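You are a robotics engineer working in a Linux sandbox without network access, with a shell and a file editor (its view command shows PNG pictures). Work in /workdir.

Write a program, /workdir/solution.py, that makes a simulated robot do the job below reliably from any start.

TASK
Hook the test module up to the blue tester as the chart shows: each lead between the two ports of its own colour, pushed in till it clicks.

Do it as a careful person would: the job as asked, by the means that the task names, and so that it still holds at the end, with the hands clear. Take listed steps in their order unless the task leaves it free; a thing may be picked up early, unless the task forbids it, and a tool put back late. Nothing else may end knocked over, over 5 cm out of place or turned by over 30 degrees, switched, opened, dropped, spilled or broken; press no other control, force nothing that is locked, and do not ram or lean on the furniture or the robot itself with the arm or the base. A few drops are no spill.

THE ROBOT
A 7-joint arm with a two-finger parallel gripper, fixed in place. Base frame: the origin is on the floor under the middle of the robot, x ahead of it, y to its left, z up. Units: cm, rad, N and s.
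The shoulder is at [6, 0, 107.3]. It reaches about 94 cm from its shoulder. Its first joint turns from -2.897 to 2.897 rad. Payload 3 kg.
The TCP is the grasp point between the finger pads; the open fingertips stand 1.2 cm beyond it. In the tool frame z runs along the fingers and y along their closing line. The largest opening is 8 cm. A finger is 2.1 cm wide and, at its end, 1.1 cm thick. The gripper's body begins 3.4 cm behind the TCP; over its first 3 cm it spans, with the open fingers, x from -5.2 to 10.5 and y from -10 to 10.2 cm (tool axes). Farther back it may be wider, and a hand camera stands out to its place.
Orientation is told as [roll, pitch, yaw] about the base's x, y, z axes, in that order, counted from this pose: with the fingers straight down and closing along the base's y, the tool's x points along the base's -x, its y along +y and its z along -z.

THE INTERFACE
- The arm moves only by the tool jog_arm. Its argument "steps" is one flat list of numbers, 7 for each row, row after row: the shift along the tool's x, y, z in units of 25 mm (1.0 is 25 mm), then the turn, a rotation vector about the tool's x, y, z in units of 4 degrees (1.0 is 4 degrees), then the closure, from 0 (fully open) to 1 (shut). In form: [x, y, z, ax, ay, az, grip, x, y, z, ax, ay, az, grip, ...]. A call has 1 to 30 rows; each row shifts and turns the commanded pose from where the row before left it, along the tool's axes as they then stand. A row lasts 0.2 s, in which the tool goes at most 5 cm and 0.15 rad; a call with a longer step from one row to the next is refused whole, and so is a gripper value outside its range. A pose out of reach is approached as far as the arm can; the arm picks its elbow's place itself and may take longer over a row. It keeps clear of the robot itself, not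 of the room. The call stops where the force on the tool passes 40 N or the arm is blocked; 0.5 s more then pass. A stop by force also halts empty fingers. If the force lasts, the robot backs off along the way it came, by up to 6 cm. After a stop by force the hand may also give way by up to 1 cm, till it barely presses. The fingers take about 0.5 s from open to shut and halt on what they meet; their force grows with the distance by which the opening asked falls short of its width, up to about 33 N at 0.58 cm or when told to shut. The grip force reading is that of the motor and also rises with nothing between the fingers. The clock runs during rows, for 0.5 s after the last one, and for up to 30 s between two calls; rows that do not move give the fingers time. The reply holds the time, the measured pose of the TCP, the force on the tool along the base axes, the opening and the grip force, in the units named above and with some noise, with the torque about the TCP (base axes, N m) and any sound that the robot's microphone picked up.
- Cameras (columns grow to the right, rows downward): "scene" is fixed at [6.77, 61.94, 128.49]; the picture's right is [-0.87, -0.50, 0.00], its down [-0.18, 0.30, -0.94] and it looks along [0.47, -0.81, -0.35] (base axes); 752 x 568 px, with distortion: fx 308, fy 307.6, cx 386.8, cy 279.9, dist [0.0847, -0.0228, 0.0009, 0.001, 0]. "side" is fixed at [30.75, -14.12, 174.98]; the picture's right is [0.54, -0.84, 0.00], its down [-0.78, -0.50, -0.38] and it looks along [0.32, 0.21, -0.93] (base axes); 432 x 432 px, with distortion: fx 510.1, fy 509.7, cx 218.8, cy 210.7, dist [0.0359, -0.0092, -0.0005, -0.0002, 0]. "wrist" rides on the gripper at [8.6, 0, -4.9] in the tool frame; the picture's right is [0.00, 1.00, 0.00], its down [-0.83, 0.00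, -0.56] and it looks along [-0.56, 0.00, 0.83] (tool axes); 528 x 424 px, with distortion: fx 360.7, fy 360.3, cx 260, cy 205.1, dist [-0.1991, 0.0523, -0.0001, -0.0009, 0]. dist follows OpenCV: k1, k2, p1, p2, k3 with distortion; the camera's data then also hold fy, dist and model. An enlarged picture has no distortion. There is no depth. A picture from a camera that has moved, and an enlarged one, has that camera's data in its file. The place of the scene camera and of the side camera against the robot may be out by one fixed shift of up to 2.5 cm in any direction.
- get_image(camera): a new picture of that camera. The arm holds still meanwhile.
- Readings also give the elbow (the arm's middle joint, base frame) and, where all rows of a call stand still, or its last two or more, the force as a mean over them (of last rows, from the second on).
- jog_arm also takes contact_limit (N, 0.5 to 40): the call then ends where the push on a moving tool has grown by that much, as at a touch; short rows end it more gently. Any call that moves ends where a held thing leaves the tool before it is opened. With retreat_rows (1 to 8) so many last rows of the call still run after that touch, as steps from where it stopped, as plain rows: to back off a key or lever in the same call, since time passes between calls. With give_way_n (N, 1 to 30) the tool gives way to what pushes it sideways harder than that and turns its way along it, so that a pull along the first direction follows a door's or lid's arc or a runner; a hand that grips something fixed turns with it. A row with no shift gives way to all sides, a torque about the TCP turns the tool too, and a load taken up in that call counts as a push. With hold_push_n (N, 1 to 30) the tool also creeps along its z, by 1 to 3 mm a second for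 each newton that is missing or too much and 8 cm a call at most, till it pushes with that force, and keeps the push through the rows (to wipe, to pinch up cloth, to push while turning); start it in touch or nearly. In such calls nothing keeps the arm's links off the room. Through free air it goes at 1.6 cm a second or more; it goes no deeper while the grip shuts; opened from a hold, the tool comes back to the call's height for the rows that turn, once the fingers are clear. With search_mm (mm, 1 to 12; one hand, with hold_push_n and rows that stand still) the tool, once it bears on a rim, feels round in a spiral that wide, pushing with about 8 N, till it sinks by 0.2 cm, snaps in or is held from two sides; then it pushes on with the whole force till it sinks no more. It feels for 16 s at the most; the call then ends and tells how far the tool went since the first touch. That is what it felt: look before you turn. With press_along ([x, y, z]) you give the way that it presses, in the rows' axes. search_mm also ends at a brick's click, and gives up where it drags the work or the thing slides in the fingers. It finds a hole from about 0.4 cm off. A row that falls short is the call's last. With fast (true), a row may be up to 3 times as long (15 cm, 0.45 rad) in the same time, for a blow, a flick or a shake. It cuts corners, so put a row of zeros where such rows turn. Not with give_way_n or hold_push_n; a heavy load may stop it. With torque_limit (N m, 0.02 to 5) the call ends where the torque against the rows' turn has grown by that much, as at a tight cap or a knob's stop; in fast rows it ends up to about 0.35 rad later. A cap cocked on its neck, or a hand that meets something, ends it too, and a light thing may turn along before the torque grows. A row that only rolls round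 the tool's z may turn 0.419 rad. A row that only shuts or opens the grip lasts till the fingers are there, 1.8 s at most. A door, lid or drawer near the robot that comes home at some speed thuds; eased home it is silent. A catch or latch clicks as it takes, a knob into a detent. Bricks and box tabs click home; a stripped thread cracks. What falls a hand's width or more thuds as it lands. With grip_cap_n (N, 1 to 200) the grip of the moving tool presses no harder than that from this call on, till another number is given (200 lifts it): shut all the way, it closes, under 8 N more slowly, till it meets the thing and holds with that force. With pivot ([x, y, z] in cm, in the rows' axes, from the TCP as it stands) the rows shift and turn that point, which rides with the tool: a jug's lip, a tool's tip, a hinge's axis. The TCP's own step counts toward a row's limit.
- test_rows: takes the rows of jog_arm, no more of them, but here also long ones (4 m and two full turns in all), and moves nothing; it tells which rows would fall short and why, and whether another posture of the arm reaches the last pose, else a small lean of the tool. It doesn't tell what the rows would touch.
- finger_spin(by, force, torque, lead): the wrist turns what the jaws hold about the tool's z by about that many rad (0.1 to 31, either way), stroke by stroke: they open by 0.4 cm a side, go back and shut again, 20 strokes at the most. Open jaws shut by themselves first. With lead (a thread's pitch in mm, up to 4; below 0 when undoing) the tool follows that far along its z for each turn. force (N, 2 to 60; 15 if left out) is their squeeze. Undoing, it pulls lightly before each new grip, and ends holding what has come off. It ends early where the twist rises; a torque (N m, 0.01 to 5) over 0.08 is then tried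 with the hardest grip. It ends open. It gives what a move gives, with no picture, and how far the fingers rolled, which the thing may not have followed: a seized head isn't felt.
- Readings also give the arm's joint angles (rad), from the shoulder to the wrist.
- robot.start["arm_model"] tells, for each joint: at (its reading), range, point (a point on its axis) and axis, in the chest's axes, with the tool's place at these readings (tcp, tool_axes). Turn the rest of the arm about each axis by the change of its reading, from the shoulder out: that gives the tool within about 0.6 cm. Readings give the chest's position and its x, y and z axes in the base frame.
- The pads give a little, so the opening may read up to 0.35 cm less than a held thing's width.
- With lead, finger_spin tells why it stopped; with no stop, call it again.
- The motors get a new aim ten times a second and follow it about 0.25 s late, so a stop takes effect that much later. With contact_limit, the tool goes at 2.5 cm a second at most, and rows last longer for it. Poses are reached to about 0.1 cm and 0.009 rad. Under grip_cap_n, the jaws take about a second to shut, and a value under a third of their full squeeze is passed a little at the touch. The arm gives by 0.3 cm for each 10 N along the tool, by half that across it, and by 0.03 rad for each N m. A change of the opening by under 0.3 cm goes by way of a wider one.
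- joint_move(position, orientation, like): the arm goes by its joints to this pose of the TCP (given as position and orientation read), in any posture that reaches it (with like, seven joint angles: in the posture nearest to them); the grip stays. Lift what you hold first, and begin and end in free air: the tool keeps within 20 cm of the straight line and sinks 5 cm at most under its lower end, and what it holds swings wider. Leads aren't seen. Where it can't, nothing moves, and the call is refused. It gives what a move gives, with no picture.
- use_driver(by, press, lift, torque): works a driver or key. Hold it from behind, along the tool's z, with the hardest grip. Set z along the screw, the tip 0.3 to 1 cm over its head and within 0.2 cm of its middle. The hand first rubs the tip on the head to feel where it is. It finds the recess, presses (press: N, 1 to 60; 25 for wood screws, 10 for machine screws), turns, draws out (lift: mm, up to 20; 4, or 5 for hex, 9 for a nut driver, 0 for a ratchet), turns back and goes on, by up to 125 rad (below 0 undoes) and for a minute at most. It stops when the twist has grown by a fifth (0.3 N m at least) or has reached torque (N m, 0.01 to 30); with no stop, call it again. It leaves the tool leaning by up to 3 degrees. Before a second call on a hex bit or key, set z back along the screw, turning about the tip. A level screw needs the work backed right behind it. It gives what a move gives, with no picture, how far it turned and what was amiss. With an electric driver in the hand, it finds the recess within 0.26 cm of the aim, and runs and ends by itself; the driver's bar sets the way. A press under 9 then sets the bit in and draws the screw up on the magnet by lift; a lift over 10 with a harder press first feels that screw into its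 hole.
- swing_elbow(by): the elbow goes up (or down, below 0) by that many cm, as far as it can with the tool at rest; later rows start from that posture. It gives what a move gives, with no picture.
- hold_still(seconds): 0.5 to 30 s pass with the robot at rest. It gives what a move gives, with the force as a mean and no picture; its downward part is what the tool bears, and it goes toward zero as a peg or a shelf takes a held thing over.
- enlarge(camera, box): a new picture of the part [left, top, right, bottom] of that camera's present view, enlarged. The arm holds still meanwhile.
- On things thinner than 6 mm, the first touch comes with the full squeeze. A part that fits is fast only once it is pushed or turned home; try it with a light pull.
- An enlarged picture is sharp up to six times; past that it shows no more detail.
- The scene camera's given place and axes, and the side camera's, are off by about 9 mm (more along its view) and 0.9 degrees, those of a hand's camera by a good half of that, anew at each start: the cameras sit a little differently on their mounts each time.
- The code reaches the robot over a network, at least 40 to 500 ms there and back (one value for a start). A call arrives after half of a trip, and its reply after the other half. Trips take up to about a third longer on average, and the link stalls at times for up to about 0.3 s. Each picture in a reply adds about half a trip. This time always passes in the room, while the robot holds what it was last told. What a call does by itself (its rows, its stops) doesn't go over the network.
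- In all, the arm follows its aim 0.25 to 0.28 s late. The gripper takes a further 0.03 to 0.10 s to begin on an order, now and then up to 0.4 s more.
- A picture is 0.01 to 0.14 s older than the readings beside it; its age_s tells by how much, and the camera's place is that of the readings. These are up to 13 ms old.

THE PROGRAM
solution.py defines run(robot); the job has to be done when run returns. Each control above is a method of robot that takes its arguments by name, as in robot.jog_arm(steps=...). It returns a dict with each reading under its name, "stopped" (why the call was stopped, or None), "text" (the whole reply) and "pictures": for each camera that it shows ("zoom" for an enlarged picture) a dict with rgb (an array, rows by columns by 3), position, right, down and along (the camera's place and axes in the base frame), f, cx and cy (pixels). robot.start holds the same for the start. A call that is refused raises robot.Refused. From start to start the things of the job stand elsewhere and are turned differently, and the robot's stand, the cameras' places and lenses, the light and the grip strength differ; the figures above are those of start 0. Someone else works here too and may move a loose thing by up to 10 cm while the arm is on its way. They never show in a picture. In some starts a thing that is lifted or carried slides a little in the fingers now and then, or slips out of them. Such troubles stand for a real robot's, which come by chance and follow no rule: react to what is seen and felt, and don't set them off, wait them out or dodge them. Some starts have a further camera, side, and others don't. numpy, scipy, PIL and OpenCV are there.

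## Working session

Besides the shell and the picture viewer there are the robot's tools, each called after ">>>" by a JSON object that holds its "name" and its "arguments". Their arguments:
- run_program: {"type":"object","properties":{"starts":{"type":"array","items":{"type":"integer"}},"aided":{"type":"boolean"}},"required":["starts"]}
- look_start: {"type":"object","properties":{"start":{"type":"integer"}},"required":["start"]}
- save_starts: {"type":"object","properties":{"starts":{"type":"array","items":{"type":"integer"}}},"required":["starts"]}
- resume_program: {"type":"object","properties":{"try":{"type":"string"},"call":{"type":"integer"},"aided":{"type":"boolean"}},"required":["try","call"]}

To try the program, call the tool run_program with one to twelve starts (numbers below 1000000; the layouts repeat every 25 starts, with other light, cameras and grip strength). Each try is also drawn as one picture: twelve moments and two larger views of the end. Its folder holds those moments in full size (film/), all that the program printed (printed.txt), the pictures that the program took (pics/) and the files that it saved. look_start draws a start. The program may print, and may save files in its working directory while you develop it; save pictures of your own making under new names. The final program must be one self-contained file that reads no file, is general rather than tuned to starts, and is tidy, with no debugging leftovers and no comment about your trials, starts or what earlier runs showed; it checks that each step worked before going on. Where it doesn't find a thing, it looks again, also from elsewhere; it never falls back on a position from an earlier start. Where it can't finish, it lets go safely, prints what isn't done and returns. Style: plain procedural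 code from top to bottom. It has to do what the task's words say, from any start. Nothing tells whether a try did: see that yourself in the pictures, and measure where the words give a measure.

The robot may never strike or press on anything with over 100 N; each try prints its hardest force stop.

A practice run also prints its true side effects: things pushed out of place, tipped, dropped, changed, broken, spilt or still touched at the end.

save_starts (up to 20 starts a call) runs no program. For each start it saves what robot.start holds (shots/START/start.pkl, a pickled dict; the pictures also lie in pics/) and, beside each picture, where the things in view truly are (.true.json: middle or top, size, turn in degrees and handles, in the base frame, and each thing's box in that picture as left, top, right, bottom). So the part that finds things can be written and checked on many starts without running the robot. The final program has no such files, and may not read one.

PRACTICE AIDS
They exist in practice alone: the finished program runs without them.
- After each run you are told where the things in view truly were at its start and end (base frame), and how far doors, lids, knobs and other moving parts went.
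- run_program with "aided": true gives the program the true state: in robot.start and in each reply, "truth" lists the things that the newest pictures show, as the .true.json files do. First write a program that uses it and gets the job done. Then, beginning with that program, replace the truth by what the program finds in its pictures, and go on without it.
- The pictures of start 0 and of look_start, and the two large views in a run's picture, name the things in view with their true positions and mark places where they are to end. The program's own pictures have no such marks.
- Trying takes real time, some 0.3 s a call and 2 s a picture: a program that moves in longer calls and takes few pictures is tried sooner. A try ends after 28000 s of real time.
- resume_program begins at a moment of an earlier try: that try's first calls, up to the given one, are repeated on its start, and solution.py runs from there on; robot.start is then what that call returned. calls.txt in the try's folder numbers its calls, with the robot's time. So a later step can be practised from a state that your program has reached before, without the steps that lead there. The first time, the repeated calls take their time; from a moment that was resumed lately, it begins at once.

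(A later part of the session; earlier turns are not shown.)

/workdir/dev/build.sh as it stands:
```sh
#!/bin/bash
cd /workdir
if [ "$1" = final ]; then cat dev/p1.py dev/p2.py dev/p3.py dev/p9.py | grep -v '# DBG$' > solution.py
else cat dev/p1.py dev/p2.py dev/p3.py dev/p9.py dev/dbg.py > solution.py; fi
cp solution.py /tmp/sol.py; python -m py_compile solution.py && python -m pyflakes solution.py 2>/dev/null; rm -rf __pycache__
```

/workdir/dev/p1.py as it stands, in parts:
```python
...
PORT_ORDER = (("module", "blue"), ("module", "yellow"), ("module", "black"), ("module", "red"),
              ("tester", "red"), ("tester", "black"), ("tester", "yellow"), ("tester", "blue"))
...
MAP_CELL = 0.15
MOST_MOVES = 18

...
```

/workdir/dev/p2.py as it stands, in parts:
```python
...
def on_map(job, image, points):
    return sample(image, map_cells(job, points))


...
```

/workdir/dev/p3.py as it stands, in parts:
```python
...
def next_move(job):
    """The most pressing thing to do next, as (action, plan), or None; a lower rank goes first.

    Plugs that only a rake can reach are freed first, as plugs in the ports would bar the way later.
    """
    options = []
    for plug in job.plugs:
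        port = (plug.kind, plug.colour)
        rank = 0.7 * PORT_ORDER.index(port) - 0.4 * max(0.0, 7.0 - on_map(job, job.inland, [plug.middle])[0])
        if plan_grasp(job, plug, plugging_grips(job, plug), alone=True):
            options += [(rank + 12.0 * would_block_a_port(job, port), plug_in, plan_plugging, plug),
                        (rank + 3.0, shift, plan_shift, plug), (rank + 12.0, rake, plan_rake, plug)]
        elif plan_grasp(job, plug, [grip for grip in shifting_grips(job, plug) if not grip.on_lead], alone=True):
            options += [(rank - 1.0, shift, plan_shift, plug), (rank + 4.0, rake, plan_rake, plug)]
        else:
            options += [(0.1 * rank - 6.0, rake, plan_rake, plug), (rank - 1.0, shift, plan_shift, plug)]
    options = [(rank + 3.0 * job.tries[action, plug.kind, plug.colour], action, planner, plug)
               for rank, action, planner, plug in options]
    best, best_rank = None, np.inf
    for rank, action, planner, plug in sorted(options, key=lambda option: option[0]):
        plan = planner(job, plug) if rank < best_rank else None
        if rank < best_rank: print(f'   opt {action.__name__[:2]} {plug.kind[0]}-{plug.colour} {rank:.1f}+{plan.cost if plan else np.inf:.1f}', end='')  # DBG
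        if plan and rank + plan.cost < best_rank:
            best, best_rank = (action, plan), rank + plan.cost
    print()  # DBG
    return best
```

View /tmp/m.png

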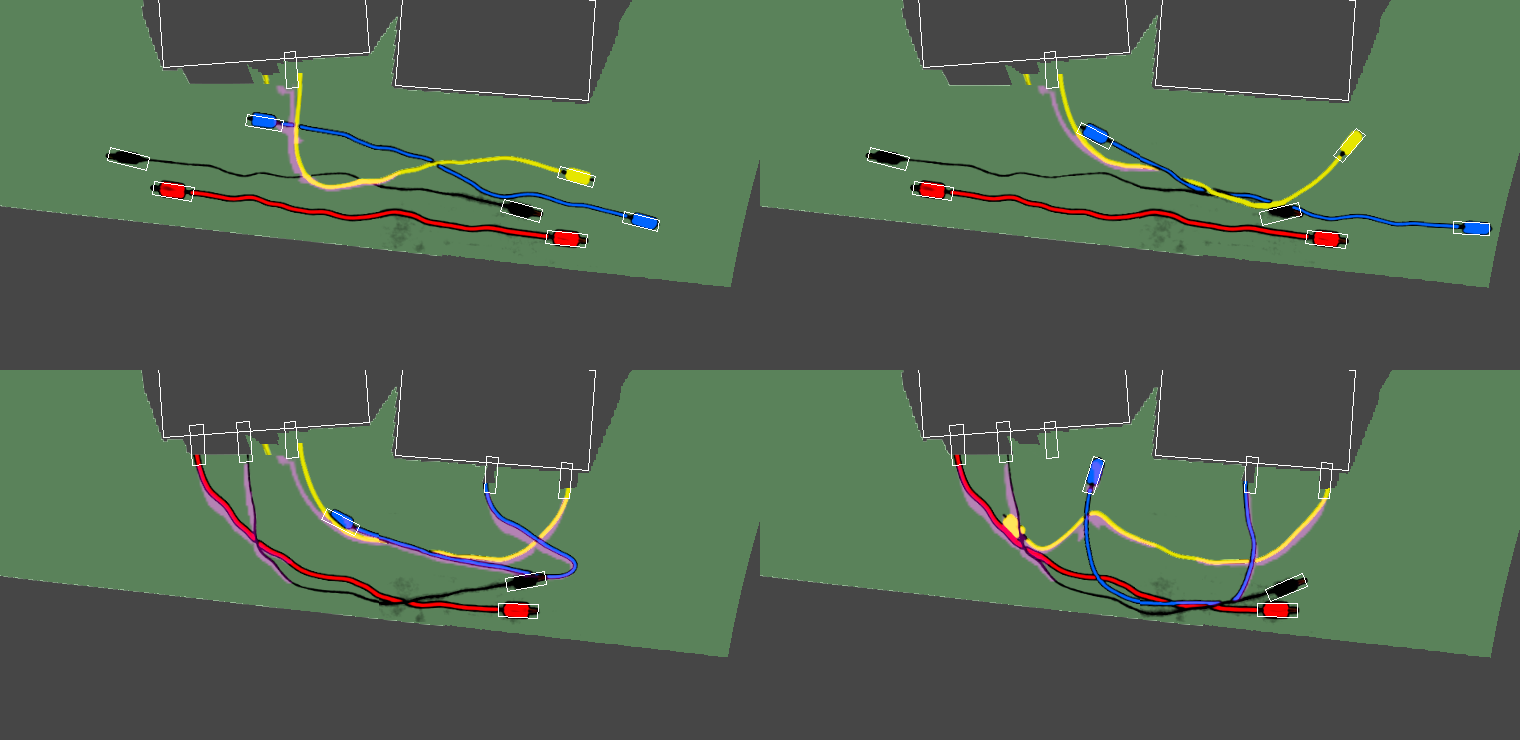

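```bash
cd /workdir; python - <<'E'
s=open('dev/p3.py').read()
s=s.replace('''        rank = 0.7 * PORT_ORDER.index(port) - 0.4 * max(0.0, 7.0 - on_map(job, job.inland, [plug.middle])[0])
''','''        rank = 0.7 * PORT_ORDER.index(port) - 1.5 * (port == PORT_ORDER[0])
        rank -= 0.4 * max(0.0, 7.0 - on_map(job, job.inland, [plug.middle])[0])
''')
open('dev/p3.py','w').write(s)
E
sed -i 's/MOST_MOVES = 18/MOST_MOVES = 15/' dev/p1.py; dev/build.sh
```

```text
(no output)
```

>>> {"name": "run_program", "arguments": {"starts": [18,13,24,10,12,4]}}

```text
start 18: the program ran to its end; ended at 499 s after 276 calls; force stops 0; side effects: none; picture: runs/010_start18/film.png
truly, at the start (base frame, cm): red lead middle [4.0, 45.9, 74.4]; red plug middle [-25.8, 46.2, 75.0], turned -96.0 degrees; red plug middle [33.8, 45.7, 75.0], turned -94.0 degrees; black lead middle [-3.0, 50.5, 74.4]; black plug middle [-32.8, 50.2, 75.0], turned -102.0 degrees; black plug middle [26.7, 49.2, 75.0], turned -111.0 degrees; yellow lead middle [5.2, 54.3, 74.4]; yellow plug middle [-24.0, 54.0, 74.8], turned 85.0 degrees; yellow plug middle [34.4, 55.7, 74.8], turned 89.0 degrees; blue lead middle [15.7, 54.0, 74.3]; blue plug middle [-13.3, 58.0, 74.8], turned 91.0 degrees; blue plug middle [44.7, 49.6, 74.8], turned 80.0 degrees; test module middle [-15.1, 73.8, 78.4], turned 11.0 degrees
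truly, at the end (base frame, cm): red lead middle [-6.4, 50.6, 76.2]; red plug middle [-24.0, 64.1, 78.8], turned 83.0 degrees; red plug middle [9.1, 64.4, 78.8], turned -27.0 degrees; black lead middle [-0.5, 51.1, 76.4]; black plug middle [-17.1, 65.4, 78.8], turned 94.0 degrees; black plug middle [14.7, 64.6, 78.8], turned -58.0 degrees; yellow lead middle [11.2, 54.8, 76.0]; yellow plug middle [-10.1, 66.4, 78.8], turned 106.0 degrees; yellow plug middle [31.5, 64.9, 78.8], turned -100.0 degrees; blue lead middle [10.4, 51.7, 76.0]; blue plug middle [-3.3, 67.6, 78.8], turned 12.0 degrees; blue plug middle [20.3, 64.5, 78.8], turned 1.0 degrees; blue tester middle [19.9, 73.7, 80.5], turned 2.0 degrees; wiring chart middle [2.8, 100.5, 87.3], turned 0.0 degrees; test module middle [-15.1, 73.8, 78.4], turned 11.0 degrees
All done 498.4 8

start 13: the program ran to its end; ended at 582 s after 330 calls; force stops 0; side effects: none; picture: runs/010_start13/film.png
truly, at the start (base frame, cm): red lead middle [32.2, 39.7, 74.4]; red plug middle [13.3, 62.6, 75.0], turned -60.0 degrees; red plug middle [52.4, 17.8, 75.0], turned -145.0 degrees; black lead middle [19.7, 41.1, 74.4]; black plug middle [-1.4, 62.2, 75.0], turned -141.0 degrees; black plug middle [40.8, 20.1, 75.0], turned -140.0 degrees; yellow lead middle [26.2, 54.6, 74.4]; yellow plug middle [7.9, 77.2, 74.8], turned 33.0 degrees; yellow plug middle [50.2, 40.7, 74.9], turned -1.0 degrees; blue lead middle [26.8, 50.9, 74.4]; blue plug middle [2.9, 68.1, 74.8], turned 55.0 degrees; blue plug middle [50.5, 33.6, 74.8], turned 49.0 degrees; blue tester middle [56.3, 47.7, 80.5], turned -41.0 degrees
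truly, at the end (base frame, cm): red lead middle [19.9, 48.1, 76.3]; red plug middle [14.5, 68.8, 78.8], turned -40.0 degrees; red plug middle [42.0, 48.2, 78.7], turned -145.0 degrees; black lead middle [24.5, 43.9, 76.3]; black plug middle [19.9, 64.3, 78.8], turned 100.0 degrees; black plug middle [46.2, 44.6, 78.7], turned -118.0 degrees; yellow lead middle [22.5, 51.8, 74.4]; yellow plug middle [8.3, 76.7, 74.8], turned 38.0 degrees; yellow plug middle [43.7, 37.5, 74.8], turned 68.0 degrees; blue lead middle [22.9, 44.0, 75.5]; blue plug middle [30.3, 55.0, 78.8], turned 134.0 degrees; blue plug middle [41.1, 30.3, 74.8], turned 73.0 degrees; test module middle [27.6, 68.1, 78.4], turned -40.0 degrees
NOT done too many attempts ['yellow in the module', 'yellow in the tester', 'blue in the tester']

start 24: the program ran to its end; ended at 736 s after 367 calls; force stops 0; side effects: none; picture: runs/010_start24/film.png
truly, at the start (base frame, cm): red lead middle [34.2, 43.3, 74.4]; red plug middle [13.7, 65.0, 75.0], turned -147.0 degrees; red plug middle [54.7, 21.8, 75.0], turned -142.0 degrees; black lead middle [38.0, 54.2, 74.4]; black plug middle [19.2, 77.4, 75.0], turned -151.0 degrees; black plug middle [56.3, 30.7, 75.0], turned -151.0 degrees; yellow lead middle [54.3, 44.2, 74.6]; yellow plug middle [26.8, 53.3, 74.8], turned 71.0 degrees; yellow plug middle [76.1, 26.5, 74.8], turned -147.0 degrees; blue lead middle [52.0, 45.8, 74.3]; blue plug middle [30.9, 66.3, 74.8], turned 44.0 degrees; blue plug middle [73.0, 25.3, 74.8], turned 46.0 degrees
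truly, at the end (base frame, cm): red lead middle [34.3, 56.0, 76.1]; red plug middle [34.8, 78.3, 78.8], turned 25.0 degrees; red plug middle [54.4, 50.6, 78.8], turned 174.0 degrees; black lead middle [38.7, 51.0, 76.4]; black plug middle [39.5, 73.1, 78.8], turned 22.0 degrees; black plug middle [58.3, 46.6, 78.8], turned -112.0 degrees; yellow lead middle [48.6, 44.0, 76.7]; yellow plug middle [44.1, 67.7, 78.8], turned 170.0 degrees; yellow plug middle [69.7, 34.3, 78.8], turned 139.0 degrees; blue lead middle [45.2, 42.5, 76.1]; blue plug middle [48.8, 62.6, 78.8], turned -44.0 degrees; blue plug middle [62.0, 42.3, 78.8], turned -46.0 degrees; test module middle [47.7, 75.9, 78.4], turned -47.0 degrees; blue tester middle [68.6, 48.7, 80.5], turned -46.0 degrees
NOT done no loose plug can be found and reached ['blue in the module', 'yellow in the module', 'black in the module', 'red in the module']

start 10: the program ran to its end; ended at 814 s after 412 calls; force stops 0; side effects: none; picture: runs/010_start10/film.png
truly, at the start (base frame, cm): red lead middle [20.2, 54.0, 74.5]; red plug middle [3.6, 78.7, 75.0], turned -138.0 degrees; red plug middle [37.1, 29.5, 75.0], turned -152.0 degrees; black lead middle [40.6, 44.4, 74.7]; black plug middle [16.7, 62.1, 75.0], turned -124.0 degrees; black plug middle [61.7, 23.6, 75.0], turned 36.0 degrees; yellow lead middle [27.0, 51.2, 74.3]; yellow plug middle [4.9, 70.8, 74.8], turned 55.0 degrees; yellow plug middle [49.0, 31.6, 74.8], turned 54.0 degrees; blue lead middle [33.6, 51.8, 74.3]; blue plug middle [11.7, 71.5, 74.8], turned 54.0 degrees; blue plug middle [56.5, 33.4, 74.8], turned 59.0 degrees
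truly, at the end (base frame, cm): red lead middle [20.2, 48.7, 75.4]; red plug middle [16.2, 74.5, 78.8], turned 98.0 degrees; red plug middle [35.5, 23.6, 75.0], turned -145.0 degrees; black lead middle [25.0, 49.9, 76.2]; black plug middle [21.5, 69.8, 78.8], turned 138.0 degrees; black plug middle [46.0, 50.6, 78.8], turned 121.0 degrees; yellow lead middle [30.5, 44.2, 76.6]; yellow plug middle [26.4, 64.9, 78.8], turned 118.0 degrees; yellow plug middle [54.2, 36.0, 78.8], turned 171.0 degrees; blue lead middle [34.8, 41.2, 75.3]; blue plug middle [31.7, 60.2, 78.8], turned -18.0 degrees; blue plug middle [56.7, 24.8, 74.8], turned -131.0 degrees; blue tester middle [56.5, 50.3, 80.5], turned -59.0 degrees
NOT done too many attempts ['red in the tester', 'blue in the tester']

start 12: the program ran to its end; ended at 835 s after 437 calls; force stops 0; side effects: none; picture: runs/010_start12/film.png
truly, at the start (base frame, cm): red lead middle [31.4, 55.0, 74.4]; red plug middle [11.9, 77.4, 75.0], turned -145.0 degrees; red plug middle [51.0, 32.5, 75.0], turned -143.0 degrees; black lead middle [36.7, 42.3, 74.4]; black plug middle [14.3, 62.0, 75.0], turned -137.0 degrees; black plug middle [59.1, 22.6, 75.0], turned -136.0 degrees; yellow lead middle [37.3, 57.5, 74.4]; yellow plug middle [17.0, 78.9, 74.8], turned 47.0 degrees; yellow plug middle [55.0, 34.3, 74.9], turned -64.0 degrees; blue lead middle [42.5, 49.9, 74.3]; blue plug middle [21.0, 70.0, 74.8], turned 49.0 degrees; blue plug middle [64.1, 30.0, 74.8], turned 43.0 degrees
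truly, at the end (base frame, cm): red lead middle [31.9, 56.4, 76.2]; red plug middle [29.5, 77.9, 78.8], turned 21.0 degrees; red plug middle [53.4, 54.4, 78.8], turned -72.0 degrees; black lead middle [36.2, 52.3, 76.0]; black plug middle [34.8, 73.4, 78.8], turned 58.0 degrees; black plug middle [57.1, 50.2, 78.8], turned 170.0 degrees; yellow lead middle [46.1, 45.5, 76.6]; yellow plug middle [40.0, 68.5, 78.8], turned -3.0 degrees; yellow plug middle [68.1, 37.5, 78.7], turned -113.0 degrees; blue lead middle [41.8, 46.0, 76.1]; blue plug middle [45.2, 64.0, 78.8], turned -39.0 degrees; blue plug middle [60.7, 45.9, 78.8], turned -48.0 degrees; blue tester middle [67.5, 52.0, 80.5], turned -48.0 degrees; wiring chart middle [71.5, 76.9, 87.3], turned -47.0 degrees
NOT done too many attempts ['blue in the module', 'yellow in the module', 'black in the module', 'red in the module']

start 4: the program ran to its end; ended at 909 s after 499 calls; force stops 1, the hardest at 40 N; side effects: none; picture: runs/010_start4/film.png
truly, at the start (base frame, cm): red lead middle [39.1, 39.4, 74.4]; red plug middle [16.4, 58.8, 75.0], turned -136.0 degrees; red plug middle [61.7, 20.0, 75.0], turned -134.0 degrees; black lead middle [46.0, 44.2, 74.4]; black plug middle [24.8, 65.1, 75.0], turned -136.0 degrees; black plug middle [67.9, 24.1, 75.0], turned -132.0 degrees; yellow lead middle [38.0, 59.2, 74.4]; yellow plug middle [18.5, 81.2, 74.8], turned 41.0 degrees; yellow plug middle [57.4, 37.4, 74.8], turned 31.0 degrees; blue lead middle [43.0, 53.6, 74.6]; blue plug middle [21.0, 73.1, 74.8], turned 39.0 degrees; blue plug middle [64.8, 33.8, 74.8], turned -135.0 degrees
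truly, at the end (base frame, cm): red lead middle [29.1, 57.6, 76.3]; red plug middle [29.5, 79.6, 78.8], turned -17.0 degrees; red plug middle [49.8, 52.9, 78.8], turned 134.0 degrees; black lead middle [33.6, 52.6, 76.1]; black plug middle [34.6, 74.8, 78.8], turned 35.0 degrees; black plug middle [53.2, 48.5, 78.8], turned 155.0 degrees; yellow lead middle [46.2, 46.7, 75.3]; yellow plug middle [37.9, 72.3, 74.8], turned -142.0 degrees; yellow plug middle [63.0, 34.8, 78.6], turned 127.0 degrees; blue lead middle [49.0, 42.4, 76.2]; blue plug middle [44.6, 65.0, 78.8], turned -42.0 degrees; blue plug middle [67.8, 29.5, 75.4], turned 3.0 degrees; blue tester middle [63.6, 49.4, 80.5], turned -53.0 degrees; wiring chart middle [72.1, 75.5, 87.3], turned -44.0 degrees
NOT done too many attempts ['yellow in the module', 'blue in the tester']
```

```bash
cd /workdir; ls -d runs/010*; for d in runs/010*; do echo $d; ls -l --time-style=full-iso $d/map00.png $d/log.txt | cut -c30-; done
```

```text
runs/010_start10
runs/010_start12
runs/010_start13
runs/010_start18
runs/010_start24
runs/010_start4
runs/010_start10
0 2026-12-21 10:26:28.947072103 +0000 runs/010_start10/log.txt
5 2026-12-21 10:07:49.971033538 +0000 runs/010_start10/map00.png
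runs/010_start12
7 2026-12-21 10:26:57.799073098 +0000 runs/010_start12/log.txt
7 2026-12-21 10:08:10.717709917 +0000 runs/010_start12/map00.png
runs/010_start13
7 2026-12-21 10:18:22.279055331 +0000 runs/010_start13/log.txt
7 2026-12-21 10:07:41.105337110 +0000 runs/010_start13/map00.png
runs/010_start18
2 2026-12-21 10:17:59.903054559 +0000 runs/010_start18/log.txt
9 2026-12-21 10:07:45.271033376 +0000 runs/010_start18/map00.png
runs/010_start24
8 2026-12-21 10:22:57.507064816 +0000 runs/010_start24/log.txt
5 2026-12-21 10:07:53.727033668 +0000 runs/010_start24/map00.png
runs/010_start4
2 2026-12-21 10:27:11.739073578 +0000 runs/010_start4/log.txt
2 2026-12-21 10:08:05.195034063 +0000 runs/010_start4/map00.png
```

```bash
cd /workdir; cat > dev/maps.py <<'E'
import cv2,numpy as np,glob,sys
d=sys.argv[1]; sel=[int(a) for a in sys.argv[2:]]
fs=sorted(glob.glob(d+'/map*.png')); ims=[]
for f in fs:
    i=int(f[-6:-4])
    if sel and i not in sel: continue
    im=cv2.imread(f); 
    if len(sel)==0 or len(sel)>6: im=cv2.resize(im,None,fx=.66,fy=.66,interpolation=cv2.INTER_AREA)
    cv2.putText(im,str(i),(5,25),0,.8,(255,255,255),2); ims.append(im)
c=3 if ims[0].shape[1]<600 else 2
while len(ims)%c: ims.append(ims[0]*0)
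cv2.imwrite('/tmp/m.png',np.vstack([np.hstack(ims[j:j+c]) for j in range(0,len(ims),c)]))
E
cat runs/010_start13/log.txt | cut -c1-200; grep check runs/010_start18/log.txt runs/010_start24/log.txt; python dev/maps.py runs/010_start13
```

```text
DBG calib [13, 14] 0.12 [(array([51.38, 42.09, 78.87]), np.float64(49.19)), (array([23.38, 62.93, 78.87]), np.float64(50.42))]
   opt ra m-red -5.8+0.2
0 rake red module t 49.9 8 / 8
  rake down [ 0.03  0.   -0.09] None [-0.3, 0.2, -0.1]
  rake end [ 0.1  -0.03  0.02] None [-0.4, -0.3, 0.0]
   opt ra t-yellow -5.6+0.7   opt ra t-blue -5.5+0.3
1 rake blue tester t 77.5 8 / 8
  rake down [-0.05 -0.   -0.05] None [0.6, -0.3, 0.1]
  rake end [ 0.03  0.08 -0.16] None [-0.6, 0.1, 0.0]
   opt pl m-blue -1.5+0.2
2 plug_in blue module t 107.2 8 / 8
  look q0.95 d[-0.02  0.03 -0.01] h0.9 r-0.1
  look q1.00 d[ 0.17  0.04 -0.09] h0.9 r-3.2
  grip 1.52 [ 0.   -0.    0.16] [-0.03  0.01  0.08] F[0.9, -0.4, 1.2] c0.3 [0.6, 0, 20.0, 0.0, 0.12] False
  seating lean 0 room 3.60
  carry h13.0 True None 1.51 F[1.5, -0.3, -0.2]
  push1 short 0.74 False F[-4.2 -0.5  1.6] snaps 0
  push2 short 0.05 True F[-4.3 -0.8  2.8] snaps 1
   opt sh m-yellow -0.3+1.5
3 shift yellow module t 162.8 7 / 7
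  look q0.92 d[-0.12 -0.05  0.  ] h0.4 r0.0
  look q0.91 d[-0.09 -0.05  0.02] h0.8 r1.1
  touch [ 0.03 -0.03  1.53] [-1.2, 0.4, 0.6]
   opt pl m-black 1.4+0.0
4 plug_in black module t 194.2 7 / 7
  look q0.90 d[-0.05  0.09  0.  ] h-0.1 r-0.0
  look q0.78 d[ 0.14  0.1  -0.03] h-0.3 r-3.7
  grip 1.88 [0.   0.05 0.08] [0.   0.05 0.08] F[-0.1, -0.5, -0.3] c0.0 [0.6, 0, 20.0, 0.0, 0.12] False
  seating lean 0 room 3.50
  carry h8.5 True None 1.88 F[1.1, 0.5, 0.8]
  push1 short 0.73 False F[-3.4 -0.7 -1.7] snaps 0
  push2 short -0.16 True F[ 0.9  0.6 -0.3] snaps 1
   opt pl m-red 2.1+1.2   opt sh m-yellow 2.7+1.5   opt pl t-red 2.8+0.7   opt sh t-yellow 3.2+1.4
5 plug_in red module t 241.8 6 / 6
  look q1.00 d[-0.03  0.09 -0.01] h0.4 r-0.1
  look q1.00 d[ 0.04  0.11 -0.05] h0.4 r-1.4
  touch [-0.04 -0.02  0.91] [0.1, -0.2, 0.9]
   opt sh m-yellow 2.7+1.5   opt pl t-red 2.8+0.6   opt sh t-yellow 3.2+1.4
6 plug_in red tester t 268.5 6 / 6
  look q1.00 d[-0.04 -0.02 -0.01] h-0.6 r-0.1
  look q1.00 d[ 0.05 -0.01 -0.04] h-0.9 r-2.1
  grip 1.9 [0.08 0.02 0.05] [0.07 0.   0.  ] F[0.9, 0.0, 0.5] c0.5 [0.8, 8, 30.0, 0.0, 0.12] False
  seating lean 0 room 0.68
  carry h17.0 True None 1.9 F[-1.2, 0.0, -0.4]
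  push1 short 0.82 False F[-7.4 -0.9  1.6] snaps 0
  push2 short 0.19 True F[-4.3 -0.3  1. ] snaps 1
   opt sh m-yellow 2.7+1.5   opt sh t-yellow 3.2+2.5   opt pl t-black 3.5+0.0
7 plug_in black tester t 331.9 5 / 5
  look q0.98 d[ 0.08  0.04 -0.  ] h0.6 r-0.1
  look q0.94 d[ 0.14  0.05 -0.01] h0.6 r-2.2
  grip 1.93 [ 0.05 -0.03 -0.09] [ 0.05 -0.03 -0.09] F[-0.5, 0.7, 0.1] c0.0 [0.8, 0, 30.0, 0.0, 0.12] False
  seating lean 0 room 1.37
  carry h17.0 True None 1.93 F[0.1, 0.0, -0.7]
  push1 short 0.70 False F[-4.  -0.8  0. ] snaps 0
  push2 short -0.03 True F[-2.  -0.8  0.9] snaps 1
   opt ra t-yellow -5.6+0.5
8 rake yellow tester t 398.0 4 / 4
  rake down [-0.06  0.02  2.92] stopped in row 21: the force o [-0.6, 0.2, 1.7]
   opt ra t-yellow -2.6+0.8
9 rake yellow tester t 422.4 4 / 4
  rake down [-0.06  0.03  1.72] stopped in row 24: the force o [-0.5, -1.9, 2.1]
   opt ra t-yellow 0.4+1.0
10 rake yellow tester t 447.2 4 / 4
  rake down [0.1  0.04 3.1 ] stopped in row 21: the force o [0.0, -0.1, 2.5]
   opt sh m-yellow 2.7+1.5   opt sh t-yellow 3.2+9.4   opt ra t-yellow 3.4+0.6
11 rake yellow tester t 469.2 4 / 4
  rake down [ 0.05 -0.    3.19] stopped in row 21: the force o [0.2, 0.8, 2.3]
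   opt sh m-yellow 2.7+1.5   opt sh t-yellow 3.2+9.4
12 shift yellow module t 495.1 4 / 4
  look q0.92 d[-0.1  -0.03  0.  ] h0.3 r0.0
  look q0.88 d[-0.07 -0.03  0.02] h0.6 r0.8
  touch [-0.01  0.04  1.69] [0.2, 0.2, 0.0]
   opt sh t-yellow 3.2+9.6   opt ra m-yellow 4.7+2.7   opt pl t-blue 4.9+0.0
13 plug_in blue tester t 529.1 4 / 4
   opt sh t-yellow 3.2+9.5   opt ra m-yellow 4.7+2.6   opt pl m-red 5.1+0.5   opt sh m-red 5.1+0.9
14 plug_in red module t 538.9 4 / 4
  look q1.00 d[-0.04  0.07 -0.01] h0.5 r-0.1
  look q1.00 d[ 0.03  0.07 -0.03] h0.4 r-1.1
  grip 1.95 [-0.    0.03 -0.02] [-0.04  0.05 -0.02] F[-0.5, 0.8, 2.1] c0.5 [0.6, 0, 30.0, 0.0, 0.12] False
  seating lean 0 room 2.07
  carry h13.0 True None 1.95 F[0.5, 0.3, -0.3]
  push1 short 0.78 False F[-5.9 -1.9  0.7] snaps 0
  push2 short -0.45 True F[ 2.9  3.4 -0.2] snaps 1
Not done (too many attempts). Not plugged in: yellow in the module, yellow in the tester, blue in the tester.
runs/010_start18/log.txt:  check module red q1.00 out -0.20
runs/010_start18/log.txt:  check module black q0.85 out -0.21
runs/010_start18/log.txt:  check module yellow q1.00 out -0.11
runs/010_start18/log.txt:  check module blue q1.00 out -0.21
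runs/010_start18/log.txt:  check tester red q1.00 out -0.19
runs/010_start18/log.txt:  check tester black q0.85 out -0.24
runs/010_start18/log.txt:  check tester yellow q1.00 out -0.15
runs/010_start18/log.txt:  check tester blue q1.00 out -0.16
runs/010_start24/log.txt:  check tester red q1.00 out -0.19
runs/010_start24/log.txt:  check tester black q0.84 out -0.16
runs/010_start24/log.txt:  check tester yellow q1.00 out -0.12
runs/010_start24/log.txt:  check tester blue q1.00 out -0.22
```

View /tmp/m.png

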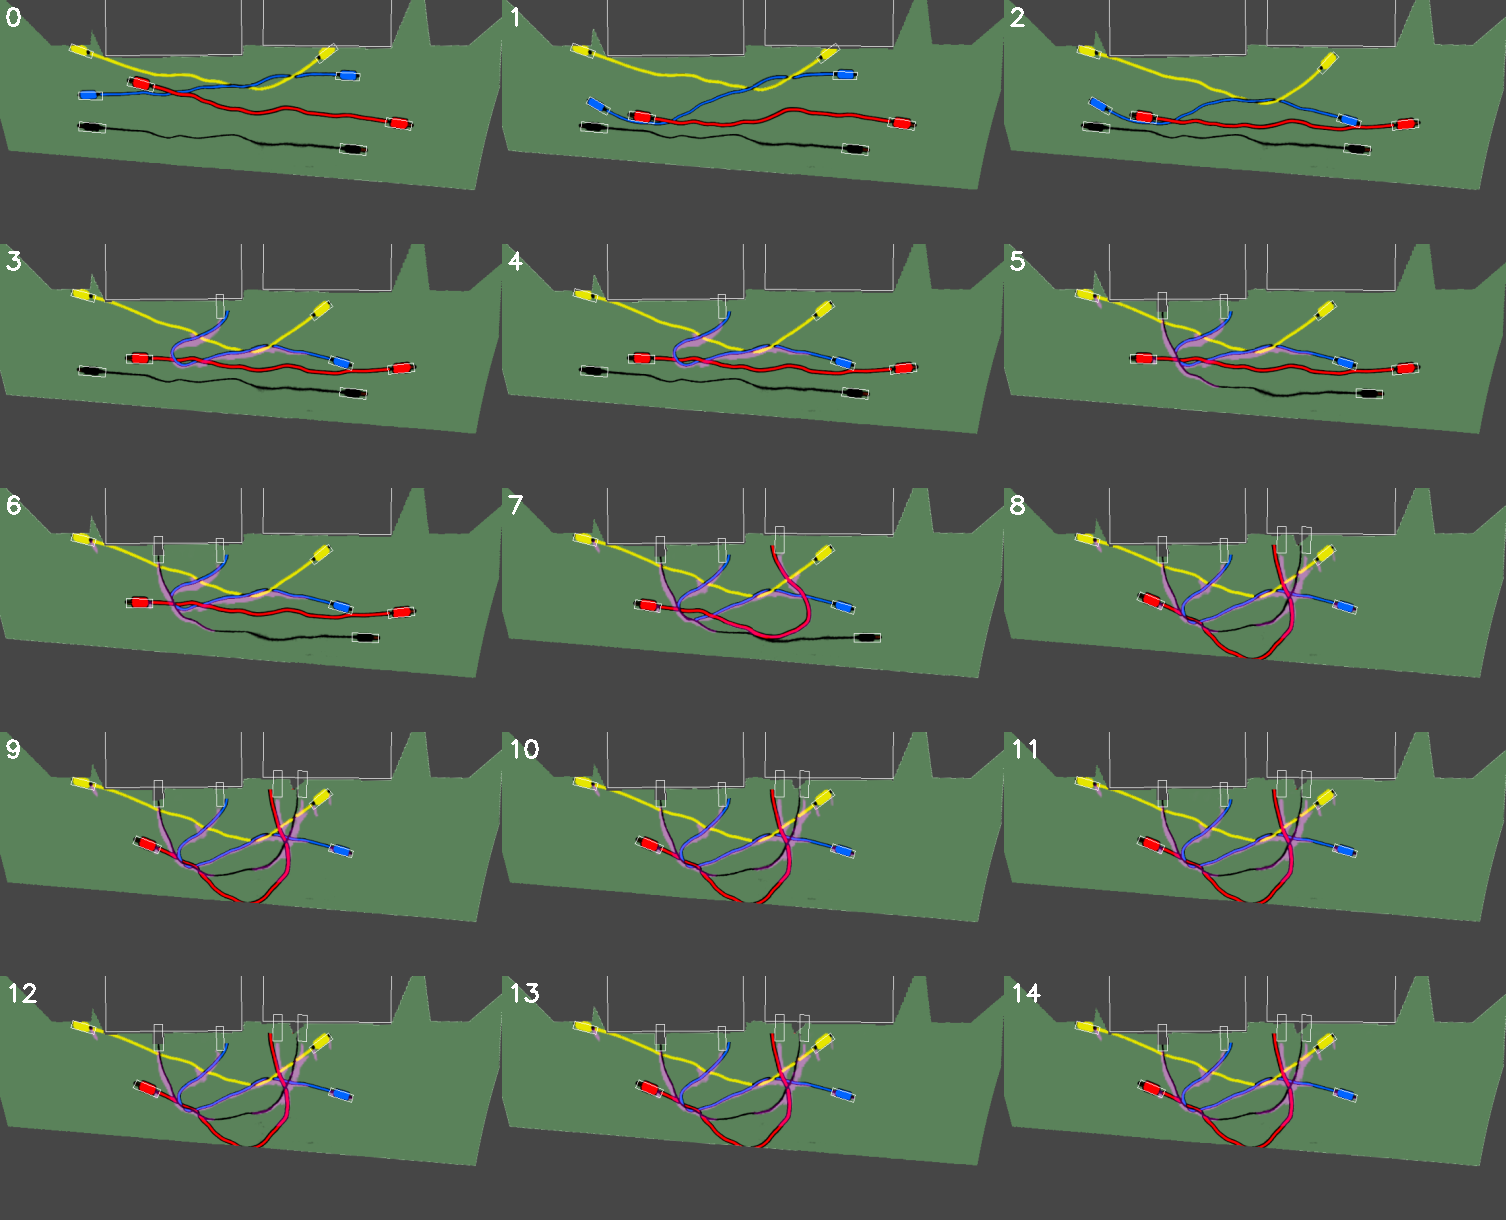

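```bash
cd /workdir; cat runs/010_start10/log.txt | grep -v "look q[01].[0789]" | cut -c1-200; python dev/maps.py runs/010_start10
```

```text
DBG calib [15, 15] 0.188 [(array([25.01, 68.43, 78.91]), np.float64(48.19)), (array([50.07, 46.35, 78.92]), np.float64(30.7))]
   opt ra t-blue -5.5+1.1
0 rake blue tester t 56.7 8 / 8
  rake down [ 0.04  0.13 -0.15] None [0.3, 0.6, 0.0]
  rake end [-0.11  0.14 -0.17] None [0.9, -0.4, 0.1]
   opt ra m-blue -6.2+0.1
1 rake blue module t 90.6 8 / 8
  rake down [ 0.   -0.12  0.03] None [0.1, 0.0, -0.3]
  rake end [-0.11  0.02 -0.07] None [0.2, 0.8, -0.6]
   opt pl m-blue -1.5+4.1   opt pl m-yellow 0.7+2.1   opt sh m-red 1.1+0.9   opt pl m-black 1.4+5.9   opt sh m-blue 1.5+1.2
2 shift red module t 121.5 8 / 8
  grip 1.91 [ 0.05 -0.07  0.07] [ 0.05 -0.07  0.01] F[0.3, -0.5, 0.9] c0.8 [-0.7, 15, 5.0, 0, 0.15] False
  carry h8.5 True None 1.91 F[0.2, 0.1, 0.2]
   opt sh m-blue -2.5+2.0
3 shift blue module t 164.3 8 / 8
  grip 1.53 [-0.04 -0.03 -0.08] [-0.03 -0.03 -0.01] F[-0.1, 0.8, 0.2] c1.5 [0.5, -30, 5.0, -10, 0.15] False
  carry h8.5 True None 1.53 F[0.1, 0.4, -0.2]
   opt pl m-blue -1.5+0.1
4 plug_in blue module t 213.5 8 / 8
  grip 1.52 [ 0.06 -0.04  0.04] [ 0.02 -0.08  0.06] F[-0.4, 0.2, -0.9] c0.0 [0.6, 0, 20.0, 0.0, 0.12] False
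  seating lean 0 room 3.62
  carry h13.0 True None 1.51 F[0.1, 0.3, 0.9]
  push1 short 0.73 False F[-4.1 -0.3  0.6] snaps 0
  push2 short 0.07 True F[-2.8  0.1  1.3] snaps 1
   opt pl m-yellow 0.7+2.4   opt pl m-black 1.4+4.2   opt pl m-red 2.1+0.0
5 plug_in red module t 276.3 7 / 7
  grip 1.92 [ 0.02  0.03 -0.04] [-0.    0.04 -0.04] F[0.3, 0.2, 0.5] c0.0 [0.6, 0, 20.0, 0.0, 0.12] False
  seating lean 0 room 3.37
  carry h8.5 True None 1.92 F[-0.4, 0.1, -0.5]
  push1 short 0.68 False F[-3.8  1.4  0.5] snaps 0
  push2 short -0.07 True F[-1.7  1.   1.4] snaps 1
   opt pl m-yellow 0.7+1.5   opt pl m-black 1.4+2.3
6 plug_in yellow module t 326.7 6 / 6
  grip 1.51 [ 0.1   0.03 -0.1 ] [ 0.05  0.01 -0.08] F[-2.3, 0.9, 0.6] c1.4 [0.6, 16, 10.0, 0.0, 0.12] False
  seating lean 0 room 2.72
  carry h13.0 True None 1.5 F[-0.5, 1.5, -0.5]
  push1 short 0.74 False F[-3.1  0.6  0. ] snaps 0
  push2 short 0.16 True F[-3.2  1.6  1.2] snaps 1
   opt pl m-black 1.4+16.5   opt pl t-red 2.5+inf   opt pl t-black 3.5+0.5
7 plug_in black tester t 382.9 5 / 5
  grip 1.91 [-0.04  0.15 -0.15] [-0.04  0.15 -0.14] F[-0.3, -0.4, 0.1] c0.5 [0.8, -8, 30.0, 0.0, 0.12] False
  seating lean 0 room 1.28
  carry h17.0 True None 1.92 F[1.0, -0.3, -0.5]
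  push1 short 0.75 False F[-4.2  2.5 -0.5] snaps 0
  push2 short -0.05 False F[-24.6  -1.3   4.3] snaps 1
   opt pl m-black 1.4+19.5   opt pl t-red 2.5+inf   opt sh t-blue 3.9+2.2   opt pl t-yellow 4.2+inf   opt sh m-black 4.4+2.4   opt sh t-red 5.5+5.2
8 shift blue tester t 448.1 4 / 4
  grip 1.52 [-0.11  0.07  0.17] [-0.09  0.02  0.17] F[-0.4, 1.2, 2.1] c1.8 [0.5, 30, 28.0, 0, 0.15] False
  carry h8.5 True None 1.52 F[-0.1, -0.8, -0.8]
   opt pl m-black 1.4+20.4   opt pl t-red 2.4+inf   opt pl t-yellow 4.2+inf   opt sh m-black 4.4+5.7   opt sh t-red 5.4+2.7   opt sh t-yellow 7.2+3.1
9 shift red tester t 496.3 4 / 4
  look q0.64 d[-0.25 -0.03 -0.08] h-0.2 r1.3
  grip 1.82 [-0.04 -0.03  0.08] [-0.04  0.08  0.36] F[-1.0, -0.7, 9.5] c2.0 [0.5, 210, 28.0, -10, 0.15] False
  carry h8.5 False stopped in row 1: the force on the tool changed by as much a 0.01 F[-2.1, -0.3, 8.0]
   opt pl m-black 1.4+20.8   opt pl t-red 2.6+inf   opt pl t-yellow 4.2+inf   opt sh m-black 4.4+5.4   opt sh t-yellow 7.2+2.3   opt sh t-red 8.6+1.5
10 shift yellow tester t 536.9 4 / 4
  grip 1.76 [ 0.14  0.14 -0.05] [ 0.1   0.13 -0.06] F[-0.2, -0.7, -0.3] c2.4 [-0.7, 30, 5.0, 0, 0.66] False
  carry h8.5 True None 1.74 F[-0.4, 0.2, 0.4]
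   opt pl t-red 0.9+0.0
11 plug_in red tester t 581.5 4 / 4
  grip 1.9 [ 0.04 -0.07 -0.  ] [ 0.04 -0.06  0.03] F[0.4, -0.2, 1.0] c0.0 [0.8, 0, 30.0, 0.0, 0.12] False
  seating lean 18 room 0.57
  carry h17.0 False None 1.9 F[0.5, -0.4, -1.2]
  failed at [-1.7  -1.54 11.47] None
  carry h8.5 True None 1.9 F[-0.4, 0.0, -0.6]
   opt pl m-black 1.4+6.2   opt pl t-red 3.8+0.0
12 plug_in red tester t 648.3 4 / 4
  grip 1.88 [-0.01  0.01 -0.02] [ 0.    0.01 -0.02] F[0.1, 0.5, -0.3] c0.0 [0.8, 0, 30.0, 0.0, 0.12] False
  seating lean 18 room 0.57
  carry h17.0 False None 1.88 F[-0.1, 0.0, -1.3]
  failed at [-1.78 -1.81 11.5 ] None
  carry h8.5 True None 1.88 F[0.0, 0.0, -1.0]
   opt pl m-black 1.4+1.3
13 plug_in black module t 712.6 4 / 4
  grip 1.91 [0.01 0.04 0.05] [0.01 0.03 0.08] F[1.1, 0.9, 0.3] c1.0 [0.6, 0, 30.0, 0.0, 0.12] False
  seating lean 0 room 2.10
  carry h13.0 True None 1.91 F[-0.6, 0.1, -0.5]
  push1 short 0.75 False F[-3.  -0.1  0. ] snaps 0
  push2 short -0.11 True F[-0.2  0.1 -1.5] snaps 1
   opt pl t-yellow 4.2+0.0
14 plug_in yellow tester t 763.5 3 / 3
  grip 1.55 [ 0.01 -0.02 -0.01] [-0.   -0.02 -0.01] F[0.0, 1.2, 0.7] c0.0 [0.8, 0, 30.0, 0.0, 0.12] False
  seating lean 0 room 3.57
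  carry h17.0 True None 1.55 F[-0.5, 0.6, -0.3]
  push1 short 0.70 False F[-3.2  1.1  0.2] snaps 0
  push2 short 0.01 True F[-1.6  0.4 -0.8] snaps 1
Not done (too many attempts). Not plugged in: red in the tester, blue in the tester.
```

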